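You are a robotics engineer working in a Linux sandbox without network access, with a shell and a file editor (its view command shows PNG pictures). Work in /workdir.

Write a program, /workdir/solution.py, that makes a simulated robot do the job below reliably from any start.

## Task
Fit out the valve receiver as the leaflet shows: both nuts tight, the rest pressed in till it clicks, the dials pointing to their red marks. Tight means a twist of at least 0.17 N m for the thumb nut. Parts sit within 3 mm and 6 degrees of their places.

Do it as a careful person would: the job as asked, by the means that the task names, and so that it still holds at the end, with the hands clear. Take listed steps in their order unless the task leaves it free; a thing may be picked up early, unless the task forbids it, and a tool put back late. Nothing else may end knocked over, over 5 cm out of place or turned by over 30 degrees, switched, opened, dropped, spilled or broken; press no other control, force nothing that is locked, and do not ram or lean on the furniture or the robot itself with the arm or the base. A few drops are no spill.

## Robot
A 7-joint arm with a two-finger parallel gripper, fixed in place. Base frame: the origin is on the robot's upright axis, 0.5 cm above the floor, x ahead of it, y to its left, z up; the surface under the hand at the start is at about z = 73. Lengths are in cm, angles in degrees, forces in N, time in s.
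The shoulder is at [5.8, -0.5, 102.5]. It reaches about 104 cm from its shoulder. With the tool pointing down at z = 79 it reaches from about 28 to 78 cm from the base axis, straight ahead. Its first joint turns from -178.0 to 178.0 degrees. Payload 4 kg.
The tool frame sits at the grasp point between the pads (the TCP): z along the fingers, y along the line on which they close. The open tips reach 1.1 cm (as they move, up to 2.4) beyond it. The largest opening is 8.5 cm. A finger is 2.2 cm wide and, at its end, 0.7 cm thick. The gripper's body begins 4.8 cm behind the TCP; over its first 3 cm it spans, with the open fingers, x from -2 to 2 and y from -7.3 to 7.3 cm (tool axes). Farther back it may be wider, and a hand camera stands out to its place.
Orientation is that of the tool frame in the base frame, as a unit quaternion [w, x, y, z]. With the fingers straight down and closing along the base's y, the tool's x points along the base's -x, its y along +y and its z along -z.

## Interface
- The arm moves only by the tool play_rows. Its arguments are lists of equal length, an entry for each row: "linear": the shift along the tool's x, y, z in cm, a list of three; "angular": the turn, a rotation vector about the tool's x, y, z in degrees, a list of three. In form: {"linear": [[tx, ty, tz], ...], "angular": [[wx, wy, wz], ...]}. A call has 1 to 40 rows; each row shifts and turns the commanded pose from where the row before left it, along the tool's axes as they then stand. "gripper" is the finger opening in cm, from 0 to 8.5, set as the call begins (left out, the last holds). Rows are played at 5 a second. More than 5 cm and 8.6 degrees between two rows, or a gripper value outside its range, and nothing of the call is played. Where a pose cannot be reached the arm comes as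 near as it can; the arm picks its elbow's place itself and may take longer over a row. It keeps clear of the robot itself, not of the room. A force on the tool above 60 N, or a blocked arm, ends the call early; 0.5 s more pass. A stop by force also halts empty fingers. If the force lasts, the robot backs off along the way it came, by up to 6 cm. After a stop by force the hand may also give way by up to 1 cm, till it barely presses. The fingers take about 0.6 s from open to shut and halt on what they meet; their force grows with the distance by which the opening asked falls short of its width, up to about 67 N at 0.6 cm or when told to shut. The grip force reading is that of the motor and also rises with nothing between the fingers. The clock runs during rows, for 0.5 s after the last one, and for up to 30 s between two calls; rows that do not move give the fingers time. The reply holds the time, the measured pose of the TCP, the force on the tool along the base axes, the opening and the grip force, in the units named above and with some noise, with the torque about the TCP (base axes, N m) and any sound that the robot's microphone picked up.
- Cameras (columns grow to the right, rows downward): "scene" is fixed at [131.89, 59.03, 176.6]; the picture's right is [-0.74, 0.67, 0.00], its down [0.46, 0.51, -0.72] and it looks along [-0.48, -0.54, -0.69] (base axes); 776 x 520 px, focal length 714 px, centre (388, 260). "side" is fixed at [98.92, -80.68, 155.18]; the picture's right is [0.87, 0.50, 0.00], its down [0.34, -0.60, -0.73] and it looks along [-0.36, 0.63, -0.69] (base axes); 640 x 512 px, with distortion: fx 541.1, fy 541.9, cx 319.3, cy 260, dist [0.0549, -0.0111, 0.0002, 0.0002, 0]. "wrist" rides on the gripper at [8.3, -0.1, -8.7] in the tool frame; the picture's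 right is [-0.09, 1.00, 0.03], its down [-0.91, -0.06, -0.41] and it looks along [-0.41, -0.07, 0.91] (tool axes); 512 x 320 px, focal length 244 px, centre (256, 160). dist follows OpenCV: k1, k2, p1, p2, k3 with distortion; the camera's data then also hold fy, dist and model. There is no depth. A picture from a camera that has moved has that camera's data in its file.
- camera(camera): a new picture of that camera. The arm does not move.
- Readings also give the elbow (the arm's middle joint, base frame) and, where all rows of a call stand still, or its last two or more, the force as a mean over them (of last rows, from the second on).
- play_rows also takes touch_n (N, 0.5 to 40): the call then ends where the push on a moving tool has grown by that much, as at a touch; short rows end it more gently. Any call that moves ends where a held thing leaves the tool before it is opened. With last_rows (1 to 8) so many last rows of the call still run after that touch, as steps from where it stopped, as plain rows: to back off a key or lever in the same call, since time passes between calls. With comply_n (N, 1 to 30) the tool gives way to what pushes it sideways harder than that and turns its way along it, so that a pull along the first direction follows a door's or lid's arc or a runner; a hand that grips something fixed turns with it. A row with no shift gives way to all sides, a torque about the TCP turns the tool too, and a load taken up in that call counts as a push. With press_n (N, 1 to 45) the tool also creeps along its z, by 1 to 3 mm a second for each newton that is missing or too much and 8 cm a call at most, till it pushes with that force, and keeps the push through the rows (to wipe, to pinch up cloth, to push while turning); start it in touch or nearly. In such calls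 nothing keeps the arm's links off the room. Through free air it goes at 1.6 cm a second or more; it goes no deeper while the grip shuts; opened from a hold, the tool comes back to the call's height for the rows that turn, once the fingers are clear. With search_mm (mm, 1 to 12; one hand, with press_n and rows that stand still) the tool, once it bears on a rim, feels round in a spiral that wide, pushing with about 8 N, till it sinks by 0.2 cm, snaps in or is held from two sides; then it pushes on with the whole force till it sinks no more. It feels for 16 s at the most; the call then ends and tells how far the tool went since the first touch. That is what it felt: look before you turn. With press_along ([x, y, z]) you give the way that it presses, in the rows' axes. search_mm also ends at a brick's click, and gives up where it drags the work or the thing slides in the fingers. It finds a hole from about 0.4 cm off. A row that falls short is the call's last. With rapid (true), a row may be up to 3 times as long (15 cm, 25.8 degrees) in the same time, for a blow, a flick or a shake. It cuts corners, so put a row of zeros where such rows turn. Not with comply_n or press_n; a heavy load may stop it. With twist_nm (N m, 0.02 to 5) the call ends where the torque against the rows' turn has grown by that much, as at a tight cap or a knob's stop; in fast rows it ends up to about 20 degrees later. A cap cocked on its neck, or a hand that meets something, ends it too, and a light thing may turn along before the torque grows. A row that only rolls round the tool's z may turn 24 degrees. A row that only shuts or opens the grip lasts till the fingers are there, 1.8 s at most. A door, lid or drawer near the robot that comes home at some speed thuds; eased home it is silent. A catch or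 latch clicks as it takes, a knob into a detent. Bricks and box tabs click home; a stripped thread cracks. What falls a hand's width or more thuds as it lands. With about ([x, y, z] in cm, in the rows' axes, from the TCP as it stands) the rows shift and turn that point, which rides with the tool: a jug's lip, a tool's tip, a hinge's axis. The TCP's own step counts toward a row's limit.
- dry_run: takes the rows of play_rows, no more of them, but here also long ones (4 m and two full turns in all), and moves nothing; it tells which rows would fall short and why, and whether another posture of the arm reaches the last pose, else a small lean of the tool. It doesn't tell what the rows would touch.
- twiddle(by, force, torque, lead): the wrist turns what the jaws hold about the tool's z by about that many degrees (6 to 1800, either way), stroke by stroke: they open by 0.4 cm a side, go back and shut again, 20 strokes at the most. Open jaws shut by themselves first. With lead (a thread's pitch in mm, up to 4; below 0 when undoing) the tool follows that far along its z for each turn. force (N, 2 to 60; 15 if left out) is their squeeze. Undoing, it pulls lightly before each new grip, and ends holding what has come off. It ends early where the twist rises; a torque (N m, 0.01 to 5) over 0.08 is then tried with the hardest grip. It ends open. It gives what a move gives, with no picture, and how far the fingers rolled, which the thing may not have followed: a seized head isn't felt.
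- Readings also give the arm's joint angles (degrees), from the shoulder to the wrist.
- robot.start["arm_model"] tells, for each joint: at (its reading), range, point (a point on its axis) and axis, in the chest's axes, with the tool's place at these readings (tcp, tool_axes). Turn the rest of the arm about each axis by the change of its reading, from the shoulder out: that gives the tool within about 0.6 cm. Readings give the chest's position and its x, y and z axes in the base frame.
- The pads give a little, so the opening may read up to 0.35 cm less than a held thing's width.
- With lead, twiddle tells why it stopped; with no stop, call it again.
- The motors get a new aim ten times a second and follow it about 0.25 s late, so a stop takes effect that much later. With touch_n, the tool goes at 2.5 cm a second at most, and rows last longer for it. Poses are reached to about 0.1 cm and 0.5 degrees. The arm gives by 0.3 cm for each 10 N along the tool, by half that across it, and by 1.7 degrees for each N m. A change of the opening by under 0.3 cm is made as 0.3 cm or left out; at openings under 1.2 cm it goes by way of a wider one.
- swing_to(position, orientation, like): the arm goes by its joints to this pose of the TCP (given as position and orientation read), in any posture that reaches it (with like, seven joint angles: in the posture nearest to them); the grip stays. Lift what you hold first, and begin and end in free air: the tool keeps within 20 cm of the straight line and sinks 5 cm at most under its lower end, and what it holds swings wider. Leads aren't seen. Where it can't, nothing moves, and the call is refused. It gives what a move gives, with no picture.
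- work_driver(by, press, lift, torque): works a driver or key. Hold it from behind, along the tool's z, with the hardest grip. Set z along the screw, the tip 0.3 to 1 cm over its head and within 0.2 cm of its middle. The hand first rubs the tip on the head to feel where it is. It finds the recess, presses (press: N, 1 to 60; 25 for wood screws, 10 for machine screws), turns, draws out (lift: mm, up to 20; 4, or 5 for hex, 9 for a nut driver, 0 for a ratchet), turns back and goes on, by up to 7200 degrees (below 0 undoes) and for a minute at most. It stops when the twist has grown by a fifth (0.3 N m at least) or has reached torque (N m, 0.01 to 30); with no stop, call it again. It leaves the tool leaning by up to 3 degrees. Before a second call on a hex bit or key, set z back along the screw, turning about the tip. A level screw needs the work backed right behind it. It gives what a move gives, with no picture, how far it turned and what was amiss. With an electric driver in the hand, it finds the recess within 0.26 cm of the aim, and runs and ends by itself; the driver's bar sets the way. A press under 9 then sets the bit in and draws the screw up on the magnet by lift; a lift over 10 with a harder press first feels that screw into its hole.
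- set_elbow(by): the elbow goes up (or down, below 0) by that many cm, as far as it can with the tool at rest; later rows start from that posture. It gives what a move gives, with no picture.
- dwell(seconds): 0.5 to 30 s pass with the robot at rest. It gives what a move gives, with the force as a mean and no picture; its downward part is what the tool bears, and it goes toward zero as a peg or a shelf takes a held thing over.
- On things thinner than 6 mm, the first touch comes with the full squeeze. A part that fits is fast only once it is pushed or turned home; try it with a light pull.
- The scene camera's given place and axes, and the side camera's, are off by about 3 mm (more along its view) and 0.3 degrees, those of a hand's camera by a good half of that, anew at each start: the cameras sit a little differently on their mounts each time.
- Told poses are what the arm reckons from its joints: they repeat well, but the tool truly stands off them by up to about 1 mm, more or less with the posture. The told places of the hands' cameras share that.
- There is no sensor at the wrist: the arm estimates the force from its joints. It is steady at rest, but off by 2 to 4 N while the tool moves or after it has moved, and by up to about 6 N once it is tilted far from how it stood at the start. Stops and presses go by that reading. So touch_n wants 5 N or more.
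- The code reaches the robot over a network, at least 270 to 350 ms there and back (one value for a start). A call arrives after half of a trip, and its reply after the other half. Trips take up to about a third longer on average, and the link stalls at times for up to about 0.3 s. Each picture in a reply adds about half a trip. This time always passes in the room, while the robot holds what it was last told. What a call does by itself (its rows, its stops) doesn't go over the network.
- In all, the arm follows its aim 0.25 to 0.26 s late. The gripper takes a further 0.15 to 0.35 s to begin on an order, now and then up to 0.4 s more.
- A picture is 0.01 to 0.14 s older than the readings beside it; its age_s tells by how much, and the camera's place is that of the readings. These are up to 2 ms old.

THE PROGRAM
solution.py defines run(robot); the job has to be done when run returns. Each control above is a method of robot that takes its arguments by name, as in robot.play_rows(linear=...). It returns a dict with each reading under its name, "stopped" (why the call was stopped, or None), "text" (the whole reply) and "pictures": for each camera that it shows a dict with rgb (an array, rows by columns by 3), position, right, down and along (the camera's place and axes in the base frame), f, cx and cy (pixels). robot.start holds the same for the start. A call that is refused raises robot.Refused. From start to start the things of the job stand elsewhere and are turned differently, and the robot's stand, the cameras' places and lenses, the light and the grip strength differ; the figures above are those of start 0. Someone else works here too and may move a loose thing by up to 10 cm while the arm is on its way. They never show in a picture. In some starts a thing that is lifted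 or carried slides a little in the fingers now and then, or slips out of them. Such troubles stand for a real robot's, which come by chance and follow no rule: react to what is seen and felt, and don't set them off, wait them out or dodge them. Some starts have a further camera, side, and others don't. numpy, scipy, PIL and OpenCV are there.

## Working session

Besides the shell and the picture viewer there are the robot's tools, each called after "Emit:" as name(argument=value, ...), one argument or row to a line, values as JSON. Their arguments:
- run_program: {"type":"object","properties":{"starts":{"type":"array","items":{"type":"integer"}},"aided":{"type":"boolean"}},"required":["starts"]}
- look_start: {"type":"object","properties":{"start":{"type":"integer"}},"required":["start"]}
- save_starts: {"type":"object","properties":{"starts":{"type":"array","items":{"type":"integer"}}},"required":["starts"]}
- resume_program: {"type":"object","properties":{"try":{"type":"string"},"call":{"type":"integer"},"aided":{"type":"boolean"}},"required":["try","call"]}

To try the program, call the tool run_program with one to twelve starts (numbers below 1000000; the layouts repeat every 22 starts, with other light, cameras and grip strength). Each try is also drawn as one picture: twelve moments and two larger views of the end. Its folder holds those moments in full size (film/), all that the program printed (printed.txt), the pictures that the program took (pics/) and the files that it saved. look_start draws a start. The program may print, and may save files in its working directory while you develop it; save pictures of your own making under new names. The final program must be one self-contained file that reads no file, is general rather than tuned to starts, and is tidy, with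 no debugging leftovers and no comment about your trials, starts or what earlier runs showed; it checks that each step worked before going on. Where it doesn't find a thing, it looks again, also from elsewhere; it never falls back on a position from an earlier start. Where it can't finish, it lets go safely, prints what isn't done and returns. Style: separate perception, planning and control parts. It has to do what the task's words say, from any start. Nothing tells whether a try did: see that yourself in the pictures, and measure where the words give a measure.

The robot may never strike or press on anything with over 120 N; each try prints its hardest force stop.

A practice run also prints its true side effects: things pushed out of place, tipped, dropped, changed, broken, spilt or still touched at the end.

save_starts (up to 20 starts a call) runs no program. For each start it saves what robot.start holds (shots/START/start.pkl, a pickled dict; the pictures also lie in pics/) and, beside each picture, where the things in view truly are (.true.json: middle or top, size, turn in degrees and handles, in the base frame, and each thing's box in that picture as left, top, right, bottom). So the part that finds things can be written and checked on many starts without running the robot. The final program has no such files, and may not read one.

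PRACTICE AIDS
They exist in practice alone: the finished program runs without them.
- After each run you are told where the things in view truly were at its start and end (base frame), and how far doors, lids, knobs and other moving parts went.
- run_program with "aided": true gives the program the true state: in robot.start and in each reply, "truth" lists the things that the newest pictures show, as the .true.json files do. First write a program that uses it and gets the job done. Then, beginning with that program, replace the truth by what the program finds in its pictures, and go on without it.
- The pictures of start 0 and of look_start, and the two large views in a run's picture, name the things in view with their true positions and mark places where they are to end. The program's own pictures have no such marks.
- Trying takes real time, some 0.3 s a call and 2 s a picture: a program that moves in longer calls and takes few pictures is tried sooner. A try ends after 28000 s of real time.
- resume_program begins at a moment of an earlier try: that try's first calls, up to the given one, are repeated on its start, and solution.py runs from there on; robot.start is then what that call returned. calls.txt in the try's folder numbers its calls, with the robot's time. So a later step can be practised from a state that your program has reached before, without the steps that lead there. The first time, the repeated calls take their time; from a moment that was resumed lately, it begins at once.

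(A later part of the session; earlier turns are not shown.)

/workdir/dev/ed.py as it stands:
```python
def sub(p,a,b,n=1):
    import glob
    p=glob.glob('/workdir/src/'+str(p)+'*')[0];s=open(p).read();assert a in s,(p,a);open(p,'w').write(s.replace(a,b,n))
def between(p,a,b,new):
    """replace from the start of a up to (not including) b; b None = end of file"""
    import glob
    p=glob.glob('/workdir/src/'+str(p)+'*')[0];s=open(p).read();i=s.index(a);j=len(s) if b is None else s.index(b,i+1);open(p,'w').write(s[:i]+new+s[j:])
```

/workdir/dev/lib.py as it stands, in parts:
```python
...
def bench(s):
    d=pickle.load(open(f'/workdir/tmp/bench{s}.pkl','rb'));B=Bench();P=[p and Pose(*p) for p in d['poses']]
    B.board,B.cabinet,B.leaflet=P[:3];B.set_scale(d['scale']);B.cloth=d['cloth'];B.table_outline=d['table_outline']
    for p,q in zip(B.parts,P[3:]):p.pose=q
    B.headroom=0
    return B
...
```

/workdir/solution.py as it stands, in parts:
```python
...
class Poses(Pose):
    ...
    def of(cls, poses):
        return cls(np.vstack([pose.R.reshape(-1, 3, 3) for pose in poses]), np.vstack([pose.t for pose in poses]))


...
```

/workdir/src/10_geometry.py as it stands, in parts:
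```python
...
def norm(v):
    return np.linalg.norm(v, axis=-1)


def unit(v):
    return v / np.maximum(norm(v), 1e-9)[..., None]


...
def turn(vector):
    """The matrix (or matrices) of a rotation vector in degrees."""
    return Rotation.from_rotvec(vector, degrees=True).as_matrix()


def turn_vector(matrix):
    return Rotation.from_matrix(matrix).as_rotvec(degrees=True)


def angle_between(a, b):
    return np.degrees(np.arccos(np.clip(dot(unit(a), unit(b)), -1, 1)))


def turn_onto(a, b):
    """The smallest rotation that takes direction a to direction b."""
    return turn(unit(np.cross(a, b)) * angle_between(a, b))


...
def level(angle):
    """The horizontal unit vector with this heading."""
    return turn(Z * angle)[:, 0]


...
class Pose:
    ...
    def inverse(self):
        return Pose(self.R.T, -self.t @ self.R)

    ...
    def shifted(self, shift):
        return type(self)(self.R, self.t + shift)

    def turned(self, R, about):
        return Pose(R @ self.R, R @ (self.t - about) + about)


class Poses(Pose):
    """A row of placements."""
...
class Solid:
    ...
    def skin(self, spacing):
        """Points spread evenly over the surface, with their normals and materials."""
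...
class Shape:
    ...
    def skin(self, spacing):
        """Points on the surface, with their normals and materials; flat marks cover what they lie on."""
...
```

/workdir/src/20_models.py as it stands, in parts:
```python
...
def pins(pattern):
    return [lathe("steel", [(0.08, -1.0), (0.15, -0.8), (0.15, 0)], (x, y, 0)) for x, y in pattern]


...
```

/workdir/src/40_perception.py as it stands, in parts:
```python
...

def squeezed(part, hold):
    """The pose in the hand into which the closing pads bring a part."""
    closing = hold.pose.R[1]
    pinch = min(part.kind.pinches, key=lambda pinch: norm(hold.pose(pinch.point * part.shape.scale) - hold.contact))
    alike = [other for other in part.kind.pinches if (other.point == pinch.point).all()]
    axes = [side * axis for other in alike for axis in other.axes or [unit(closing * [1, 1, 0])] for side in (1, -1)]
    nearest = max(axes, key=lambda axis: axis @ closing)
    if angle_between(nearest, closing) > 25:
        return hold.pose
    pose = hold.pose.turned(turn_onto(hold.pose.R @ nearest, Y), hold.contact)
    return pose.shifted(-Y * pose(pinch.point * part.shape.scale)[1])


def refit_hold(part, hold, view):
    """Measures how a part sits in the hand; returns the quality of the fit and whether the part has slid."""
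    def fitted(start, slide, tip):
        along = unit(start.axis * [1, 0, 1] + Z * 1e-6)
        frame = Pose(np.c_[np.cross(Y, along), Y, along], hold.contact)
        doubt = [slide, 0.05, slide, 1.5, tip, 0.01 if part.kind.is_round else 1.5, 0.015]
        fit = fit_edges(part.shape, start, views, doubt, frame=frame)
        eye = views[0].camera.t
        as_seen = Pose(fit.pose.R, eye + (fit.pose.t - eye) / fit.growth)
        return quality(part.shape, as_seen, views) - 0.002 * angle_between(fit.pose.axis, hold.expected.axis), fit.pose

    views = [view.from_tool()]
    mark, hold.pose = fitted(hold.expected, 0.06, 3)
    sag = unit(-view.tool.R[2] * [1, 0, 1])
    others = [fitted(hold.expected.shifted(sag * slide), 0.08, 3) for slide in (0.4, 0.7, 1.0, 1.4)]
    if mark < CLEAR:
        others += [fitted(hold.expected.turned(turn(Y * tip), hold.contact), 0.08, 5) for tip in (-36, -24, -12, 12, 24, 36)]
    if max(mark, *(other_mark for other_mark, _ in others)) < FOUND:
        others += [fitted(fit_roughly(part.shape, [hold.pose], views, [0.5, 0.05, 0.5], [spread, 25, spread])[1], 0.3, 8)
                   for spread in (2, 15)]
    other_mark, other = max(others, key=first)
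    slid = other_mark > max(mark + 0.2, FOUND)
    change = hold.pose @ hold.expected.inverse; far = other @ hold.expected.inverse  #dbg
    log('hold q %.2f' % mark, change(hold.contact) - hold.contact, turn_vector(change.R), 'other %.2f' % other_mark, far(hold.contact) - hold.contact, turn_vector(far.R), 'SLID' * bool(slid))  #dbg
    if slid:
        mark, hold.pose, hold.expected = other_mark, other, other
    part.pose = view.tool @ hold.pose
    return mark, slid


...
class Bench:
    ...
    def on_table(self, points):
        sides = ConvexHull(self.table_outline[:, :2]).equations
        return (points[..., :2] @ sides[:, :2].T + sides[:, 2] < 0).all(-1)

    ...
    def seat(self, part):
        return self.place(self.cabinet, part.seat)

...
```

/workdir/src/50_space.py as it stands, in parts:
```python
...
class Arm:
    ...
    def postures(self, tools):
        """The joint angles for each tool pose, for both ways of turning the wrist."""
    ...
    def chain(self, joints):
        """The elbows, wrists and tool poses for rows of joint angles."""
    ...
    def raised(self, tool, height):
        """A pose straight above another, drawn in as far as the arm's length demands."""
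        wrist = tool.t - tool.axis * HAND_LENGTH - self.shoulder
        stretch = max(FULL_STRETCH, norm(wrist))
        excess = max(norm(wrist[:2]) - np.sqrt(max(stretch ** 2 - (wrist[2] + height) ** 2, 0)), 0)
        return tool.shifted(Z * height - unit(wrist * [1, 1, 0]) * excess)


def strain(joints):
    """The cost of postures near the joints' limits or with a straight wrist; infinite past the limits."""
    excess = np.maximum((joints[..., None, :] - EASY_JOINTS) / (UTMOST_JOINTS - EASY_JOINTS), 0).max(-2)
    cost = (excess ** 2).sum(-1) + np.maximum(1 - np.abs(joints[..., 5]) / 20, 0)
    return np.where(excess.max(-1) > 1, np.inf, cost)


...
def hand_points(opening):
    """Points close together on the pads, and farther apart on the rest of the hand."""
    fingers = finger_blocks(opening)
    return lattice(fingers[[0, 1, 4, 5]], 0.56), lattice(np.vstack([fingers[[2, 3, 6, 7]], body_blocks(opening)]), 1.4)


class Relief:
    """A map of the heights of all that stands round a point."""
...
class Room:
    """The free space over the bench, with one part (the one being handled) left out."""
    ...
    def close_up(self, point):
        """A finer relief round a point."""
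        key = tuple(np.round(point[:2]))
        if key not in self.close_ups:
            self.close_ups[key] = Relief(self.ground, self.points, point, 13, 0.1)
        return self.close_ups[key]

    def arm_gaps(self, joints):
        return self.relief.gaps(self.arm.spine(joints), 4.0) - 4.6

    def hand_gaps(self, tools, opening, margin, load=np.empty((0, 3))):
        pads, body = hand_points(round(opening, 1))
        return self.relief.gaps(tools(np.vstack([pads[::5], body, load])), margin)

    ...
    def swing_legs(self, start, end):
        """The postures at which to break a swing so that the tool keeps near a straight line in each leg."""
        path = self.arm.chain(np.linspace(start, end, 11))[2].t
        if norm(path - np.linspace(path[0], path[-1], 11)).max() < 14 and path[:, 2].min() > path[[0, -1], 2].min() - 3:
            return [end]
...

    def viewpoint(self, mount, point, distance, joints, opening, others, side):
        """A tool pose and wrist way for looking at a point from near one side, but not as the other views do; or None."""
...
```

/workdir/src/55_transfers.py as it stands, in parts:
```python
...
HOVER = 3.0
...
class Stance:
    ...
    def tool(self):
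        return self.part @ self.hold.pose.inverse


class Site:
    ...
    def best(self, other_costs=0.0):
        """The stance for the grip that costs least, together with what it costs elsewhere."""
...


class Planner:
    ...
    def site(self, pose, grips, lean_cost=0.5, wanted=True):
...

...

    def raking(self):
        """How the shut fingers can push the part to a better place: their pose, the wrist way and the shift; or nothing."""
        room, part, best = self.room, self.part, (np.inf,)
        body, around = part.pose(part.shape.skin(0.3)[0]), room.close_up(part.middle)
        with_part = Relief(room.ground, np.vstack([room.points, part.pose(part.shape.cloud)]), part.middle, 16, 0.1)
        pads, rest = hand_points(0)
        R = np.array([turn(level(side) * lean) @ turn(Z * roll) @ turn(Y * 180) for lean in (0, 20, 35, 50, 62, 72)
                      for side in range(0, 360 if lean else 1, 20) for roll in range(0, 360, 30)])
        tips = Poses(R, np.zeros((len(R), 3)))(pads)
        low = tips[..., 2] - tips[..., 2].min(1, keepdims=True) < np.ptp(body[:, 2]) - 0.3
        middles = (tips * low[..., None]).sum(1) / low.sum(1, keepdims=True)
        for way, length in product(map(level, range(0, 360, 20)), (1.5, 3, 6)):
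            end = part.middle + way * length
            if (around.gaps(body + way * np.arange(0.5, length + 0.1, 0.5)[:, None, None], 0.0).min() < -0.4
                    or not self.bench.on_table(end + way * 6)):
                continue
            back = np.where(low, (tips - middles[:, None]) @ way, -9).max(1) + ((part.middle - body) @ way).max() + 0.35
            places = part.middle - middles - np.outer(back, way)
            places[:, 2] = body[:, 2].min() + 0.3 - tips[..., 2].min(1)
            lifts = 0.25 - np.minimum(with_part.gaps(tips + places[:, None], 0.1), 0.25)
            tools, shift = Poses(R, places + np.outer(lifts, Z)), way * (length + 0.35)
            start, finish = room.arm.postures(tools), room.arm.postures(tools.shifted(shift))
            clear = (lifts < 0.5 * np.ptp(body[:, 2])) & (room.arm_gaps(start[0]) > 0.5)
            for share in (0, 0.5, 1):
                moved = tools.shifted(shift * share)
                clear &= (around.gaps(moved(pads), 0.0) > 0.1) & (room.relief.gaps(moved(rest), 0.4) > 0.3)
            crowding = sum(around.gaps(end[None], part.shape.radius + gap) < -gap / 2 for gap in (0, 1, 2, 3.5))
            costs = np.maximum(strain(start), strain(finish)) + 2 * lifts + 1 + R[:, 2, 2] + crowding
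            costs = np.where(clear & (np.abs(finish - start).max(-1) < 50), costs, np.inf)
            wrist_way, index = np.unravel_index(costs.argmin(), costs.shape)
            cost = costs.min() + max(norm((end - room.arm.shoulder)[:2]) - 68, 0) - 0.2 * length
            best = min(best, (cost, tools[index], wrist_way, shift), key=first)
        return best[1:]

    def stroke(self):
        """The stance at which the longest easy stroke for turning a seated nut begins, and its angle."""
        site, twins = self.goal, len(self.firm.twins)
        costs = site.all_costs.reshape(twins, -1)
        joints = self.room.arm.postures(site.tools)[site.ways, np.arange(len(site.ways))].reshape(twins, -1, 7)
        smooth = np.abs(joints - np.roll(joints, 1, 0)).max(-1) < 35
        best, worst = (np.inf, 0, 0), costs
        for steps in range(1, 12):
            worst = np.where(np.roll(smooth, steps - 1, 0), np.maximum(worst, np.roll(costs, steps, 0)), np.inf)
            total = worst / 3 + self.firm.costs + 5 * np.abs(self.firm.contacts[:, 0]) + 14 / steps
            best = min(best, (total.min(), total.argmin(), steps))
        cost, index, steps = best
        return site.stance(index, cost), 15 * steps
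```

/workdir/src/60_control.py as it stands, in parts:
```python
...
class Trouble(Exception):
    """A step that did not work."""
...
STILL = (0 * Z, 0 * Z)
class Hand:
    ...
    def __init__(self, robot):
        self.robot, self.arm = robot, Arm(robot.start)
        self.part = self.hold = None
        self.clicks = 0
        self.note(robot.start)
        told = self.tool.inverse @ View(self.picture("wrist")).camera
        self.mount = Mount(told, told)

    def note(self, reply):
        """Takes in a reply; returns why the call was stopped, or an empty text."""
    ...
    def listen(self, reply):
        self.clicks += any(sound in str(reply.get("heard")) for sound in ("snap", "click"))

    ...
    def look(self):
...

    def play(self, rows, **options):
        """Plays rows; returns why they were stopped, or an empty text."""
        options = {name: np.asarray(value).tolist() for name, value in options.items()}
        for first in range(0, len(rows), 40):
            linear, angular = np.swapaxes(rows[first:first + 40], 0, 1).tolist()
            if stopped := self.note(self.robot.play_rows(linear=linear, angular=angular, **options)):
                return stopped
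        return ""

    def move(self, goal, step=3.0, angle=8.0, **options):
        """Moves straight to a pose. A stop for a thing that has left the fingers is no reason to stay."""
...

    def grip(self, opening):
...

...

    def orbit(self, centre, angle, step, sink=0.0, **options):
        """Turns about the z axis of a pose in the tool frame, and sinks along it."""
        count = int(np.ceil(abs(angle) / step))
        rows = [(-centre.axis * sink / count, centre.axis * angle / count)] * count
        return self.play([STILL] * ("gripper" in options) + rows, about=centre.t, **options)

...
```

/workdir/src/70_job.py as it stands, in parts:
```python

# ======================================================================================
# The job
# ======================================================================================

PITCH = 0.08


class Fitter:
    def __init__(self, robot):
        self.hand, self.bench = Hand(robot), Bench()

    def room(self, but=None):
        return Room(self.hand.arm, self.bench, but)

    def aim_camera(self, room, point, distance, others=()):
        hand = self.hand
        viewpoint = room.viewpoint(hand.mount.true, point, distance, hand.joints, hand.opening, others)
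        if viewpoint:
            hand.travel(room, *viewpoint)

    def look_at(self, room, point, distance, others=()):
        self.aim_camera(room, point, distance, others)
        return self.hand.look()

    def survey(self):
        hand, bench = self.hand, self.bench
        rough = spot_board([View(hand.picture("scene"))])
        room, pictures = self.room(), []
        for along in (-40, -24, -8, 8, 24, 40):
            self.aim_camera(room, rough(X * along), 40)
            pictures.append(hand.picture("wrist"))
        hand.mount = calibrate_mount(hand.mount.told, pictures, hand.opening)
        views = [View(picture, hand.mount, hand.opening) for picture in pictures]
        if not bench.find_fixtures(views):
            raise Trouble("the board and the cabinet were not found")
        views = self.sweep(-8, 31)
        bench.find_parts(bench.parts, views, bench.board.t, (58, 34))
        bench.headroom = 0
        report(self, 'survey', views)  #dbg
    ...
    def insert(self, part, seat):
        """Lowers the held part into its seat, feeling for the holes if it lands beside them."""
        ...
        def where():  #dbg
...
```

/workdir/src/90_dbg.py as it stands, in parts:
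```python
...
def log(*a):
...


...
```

```bash
cd /workdir && python - <<'E'
import sys;sys.path.insert(0,'dev')
from ed import *
between(55,'''    def raking(self):''','''    def stroke''','''    def raking(self):
        """How the shut fingers can push the part to a better place: their pose, the wrist way and the shift; or None."""
        part, options = self.part, []
        body = part.pose(part.shape.skin(0.3)[0])
        scene = Relief(self.room.ground, np.vstack([self.room.points, part.pose(part.shape.cloud)]), part.middle, 16, 0.1)
        for way, length in product(map(level, range(0, 360, 20)), (1.5, 3, 6, 9)):
            end, path = part.middle + way * length, body + way * np.arange(0.5, length + 0.1, 0.5)[:, None, None]
            if self.room.close_up(part.middle).gaps(path, 0.0).min() > -0.4 and self.bench.on_table(end + way * 6):
                ease = min(self.site(part.pose.shifted(way * length), self.firm).best().cost, 8)
                options.append((ease + max(norm((end - self.room.arm.shoulder)[:2]) - 65, 0) / 2 - length / 10, way * length))
        return next(filter(None, (self.push(body, scene, shift) for _, shift in sorted(options, key=first))), None)

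    def push(self, body, scene, shift):
        """The pose and wrist way from which the shut fingers can give the part a shift, and their own shift; or None."""
        room, middle, way, (pads, rest) = self.room, self.part.middle, unit(shift), hand_points(0)
        R = np.array([turn(level(side) * lean) @ turn(Z * roll) @ turn(Y * 180) for lean in (0, 20, 35, 50, 62, 72)
                      for side in range(0, 360 if lean else 1, 20) for roll in range(0, 360, 30)])
        tips, height = Poses(R, np.zeros((len(R), 3)))(pads), np.ptp(body[:, 2])
        low = tips[..., 2] - tips[..., 2].min(1, keepdims=True) < 0.6 * height
        noses = (tips * low[..., None]).sum(1) / low.sum(1, keepdims=True)
        behind = np.where(low, (tips - noses[:, None]) @ way, 0).max(1) + ((middle - body) @ way).max() + 0.5
        places = middle - noses - np.outer(behind, way)
        places[:, 2] = body[:, 2].min() - tips[..., 2].min(1)
        lifts = np.maximum(0.25 - scene.gaps(tips + places[:, None], 0.1), 0.25)
        start, halfway, end = (Poses(R, places + np.outer(lifts, Z) + (shift + way / 2) * share) for share in (0, 0.5, 1))
        before, after = room.arm.postures(start), room.arm.postures(end)
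        clear = (lifts < 0.6 * height) & (room.arm_gaps(before[0]) > 0.5) & (np.abs(after - before).max(-1) < 60)
        for tools in (start, halfway, end):
            clear &= (room.close_up(middle).gaps(tools(pads), 0.0) > 0.1) & (room.relief.gaps(tools(rest), 0.4) > 0.3)
        costs = np.where(clear, np.maximum(strain(before), strain(after)) + 2 * lifts + R[:, 2, 2], np.inf)
        wrist_way, index = np.unravel_index(costs.argmin(), costs.shape)
        return (start[index], wrist_way, shift + way / 2) if np.isfinite(costs.min()) else None

''')
between(40,'def squeezed','def refit_hold','''def squeezed(part, hold):
    """The pose in the hand into which the closing pads bring a part; None if they get no firm hold of it."""
    closing, scale = hold.pose.R[1], part.shape.scale
    gaps = [norm(hold.pose(pinch.point * scale) - hold.contact) for pinch in part.kind.pinches]
    lines = [(pinch, side * axis) for pinch, gap in zip(part.kind.pinches, gaps) if gap == min(gaps)
             for axis in pinch.axes or [unit(closing * [1, 1, 0])] for side in (1, -1)]
    pinch, axis = max(lines, key=lambda line: line[1] @ closing)
    if angle_between(axis, closing) > 25 or np.isinf(pinch.cost):
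        return None
    pose = hold.pose.turned(turn_onto(hold.pose.R @ axis, Y), hold.contact)
    return pose.shifted(-Y * pose(pinch.point * scale)[1])


''')
open('src/58_groping.py','w').write('''

class Groping:
    """Chooses where to try next for holes that a part has missed.

    A spot is a shift along the camera's line of sight, one across it, and a turn as the way that it moves the pins.
    """
    SPOTS = np.moveaxis(np.mgrid[-20:21, -10:11, -5:6], 0, -1) * 0.025

    def __init__(self, likeliest, spread):
        self.chances = (1 + ((self.SPOTS - likeliest) / spread) ** 2 / 3).prod(-1) ** -2

    def missed(self, spot):
        self.chances *= 1 - 0.97 * np.exp(-(norm(self.SPOTS - spot) / 0.085) ** 6)

    def next_spot(self):
        return self.SPOTS.reshape(-1, 3)[gaussian_filter(self.chances, 1.3).argmax()]
''')

# ---- control
sub(60,'''        self.part = self.hold = None
        self.clicks = 0
''','''        self.part = self.hold = None
        self.clicked = False
''')
sub(60,'''        self.clicks += any(''','''        self.clicked |= any(''')
sub(60,'for first in range(0, len(rows), 40):','for begin in range(0, len(rows), 40):');sub(60,'rows[first:first + 40]','rows[begin:begin + 40]')
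between(60,'''    def orbit(self''',None,'''    def orbit(self, centre, angle, step, **options):
        """Turns about the z axis of a pose in the tool frame."""
        count = int(abs(angle) / step - 0.01) + 1
        return self.play([(0 * Z, centre.axis * angle / count)] * count, about=centre.t, **options)

    def twist(self, centre):
        """The torque on the tool about the z axis of a pose in the tool frame."""
        centre = self.tool @ centre
        return centre.axis @ (self.torque + np.cross(self.tool.t - centre.t, self.force) / 100)

    def press(self, seat, forces):
        """Pushes along a seat's axis with one force after the other until there is a click, and eases off again.

        The arm gives under the load, so it is led the other way (a shift and a turn) by as much.
        """
        def bear(force, change):
            row = change.reshape(2, 3) / 3 @ self.tool.R
            self.play([row] * 3 + [STILL] * 3, press_n=force, press_along=-seat.axis @ self.tool.R, about=foot)

        start, unloaded, foot = self.tool, self.force, self.tool.inverse(seat.t)
        sideways = np.eye(3) - np.outer(seat.axis, seat.axis)
        give, lead = np.r_[0.008 * unit((seat.t - self.arm.shoulder) @ sideways), 0, 0, 0], np.zeros(6)
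        for force in forces:
            if self.clicked or seat.inverse(self.tool(foot))[2] < -2:
                break
            if force <= 45:
                bear(force, -give * force - lead)
                lead = -give * force
                shift = self.tool(foot) - seat.t - 0.015 * (self.force - unloaded)
                give = (np.r_[shift @ sideways, turn_vector(self.tool.R @ start.R.T) @ sideways] - lead) / force
                give = np.clip(give, *np.outer([-1, 1], [0.025] * 3 + [0.12] * 3))
            else:
                self.play([(-0.008 * (force - 45) * seat.axis @ self.tool.R, 0 * Z)] * 4 + [STILL] * 3)
            log('pressed', force, seat.inverse(self.tool(foot)), turn_vector(self.tool.R @ start.R.T), self.force - unloaded, 'lead', lead)  #dbg
        if lead.any():
            bear(3, -lead)
        log('CLICK' if self.clicked else 'NO CLICK', seat.inverse(self.tool(foot)), turn_vector(self.tool.R @ start.R.T))  #dbg

    def swing(self, joints, halvings=3):
        """Goes to a posture by the joints; in shorter legs where the robot finds no way, and at last by rows."""
        goal = self.arm.chain(joints[None])[2][0]
        try:
            stopped = self.note(self.robot.swing_to(
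                position=goal.t.tolist(), like=joints.tolist(),
                orientation=np.roll(Rotation.from_matrix(goal.R).as_quat(), 1).tolist()))
        except self.robot.Refused:
            if halvings:
                self.swing((self.joints + joints) / 2, halvings - 1)
                return self.swing(joints, halvings - 1)
            log('!swing by rows')  #dbg
            stopped = self.move(goal)
        if "left the tool" in stopped and halvings:
            self.swing(joints, halvings - 1)
        elif stopped:
            raise Trouble(f"the arm was stopped on its way: {stopped}")

    def travel(self, room, goal, wrist_way):
        """Goes up as far as needed, swings over the goal and comes down to it, feeling its way."""
        load = self.hold.pose(self.part.shape.skin(0.8)[0]) if self.hold else np.empty((0, 3))
        for _ in range(4):
            route = room.route(self.tool, self.joints, goal, wrist_way, self.opening, load)
            if route and norm(route[0].t - self.tool.t) < 0.5:
                break
            self.move(route[0] if route else self.arm.raised(self.tool, 5))
        else:
            raise Trouble("no clear way for the arm")
        for joints in room.swing_legs(self.joints, route[1]):
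            self.swing(joints)
        if norm(goal.t - self.tool.t) > 0.5 and self.move(goal, 1.0, touch_n=12) and norm(goal.t - self.tool.t) > 1:
            self.move(self.arm.raised(self.tool, HOVER))
            raise Trouble("the hand was stopped on its way down")
''')
open('src/70_job.py','w').write('''

# ======================================================================================
# Control: looking round
# ======================================================================================


class Scout:
    """Takes the wrist camera to where it has to look, and keeps the bench up to date."""

    def __init__(self, hand, bench):
        self.hand, self.bench = hand, bench

    def aim(self, room, point, distance, others=(), side=Z):
        """Points the camera at a place, or as nearly so as it can."""
        hand = self.hand
        if viewpoint := room.viewpoint(hand.mount.true, point, distance, hand.joints, hand.opening, others, side):
            with suppress(Trouble):
                hand.travel(room, *viewpoint)
                return  #dbg
        log('!aim failed')  #dbg

    def look_at(self, room, point, distance, others=(), side=Z):
        self.aim(room, point, distance, others, side)
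        return self.hand.look()

    def look_round(self, point, distance):
        """Two views of a point from different sides."""
        room, views = Room(self.hand.arm, self.bench, self.hand.part), []
        if not self.hand.hold and self.hand.opening < 8:
            self.hand.grip(8.5) if room.hand_gaps(Poses.of([self.hand.tool]), 8.5, 0.8)[0] > 0.5 else None  #dbg
        for _ in range(2):
            self.aim(room, point, distance, views)
            if not self.hand.hold and self.hand.opening < 8:
                self.hand.grip(8.5)
            views.append(self.hand.look())
        return views
''')
E
grep -n "grip(8.5)\|grip(" src/*.py | head -20
```

```text
src/60_control.py:80:    def grip(self, opening):
src/60_control.py:86:        self.grip(opening)
src/70_job.py:31:            self.hand.grip(8.5) if room.hand_gaps(Poses.of([self.hand.tool]), 8.5, 0.8)[0] > 0.5 else None  #dbg
src/70_job.py:35:                self.hand.grip(8.5)
src/91_dbg_exp.py:26:    hand.grip(width + 0.9)
src/91_dbg_exp.py:48:    hand.grip(0)
```

```bash
cd /workdir && wc -l src/*.py && ls dev
```

```text
   295 src/10_geometry.py
   232 src/20_models.py
   327 src/30_vision.py
   488 src/40_perception.py
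   160 src/50_space.py
   306 src/55_transfers.py
    17 src/58_groping.py
   159 src/60_control.py
    37 src/70_job.py
   109 src/90_dbg.py
    57 src/91_dbg_exp.py
  2187 total
both.sh
brief.py
build.py
colours.py
data.py
deflect.py
ed.py
errs.py
fitcab.py
fithorn.py
fitleaf.py
fitmat.py
fitparts.py
fitparts2.py
gather.py
kin0.py
lib.py
mont.py
show.py
slides.py
swings.py
testplan.py
testroll.py
testsurvey.py
track.py
```

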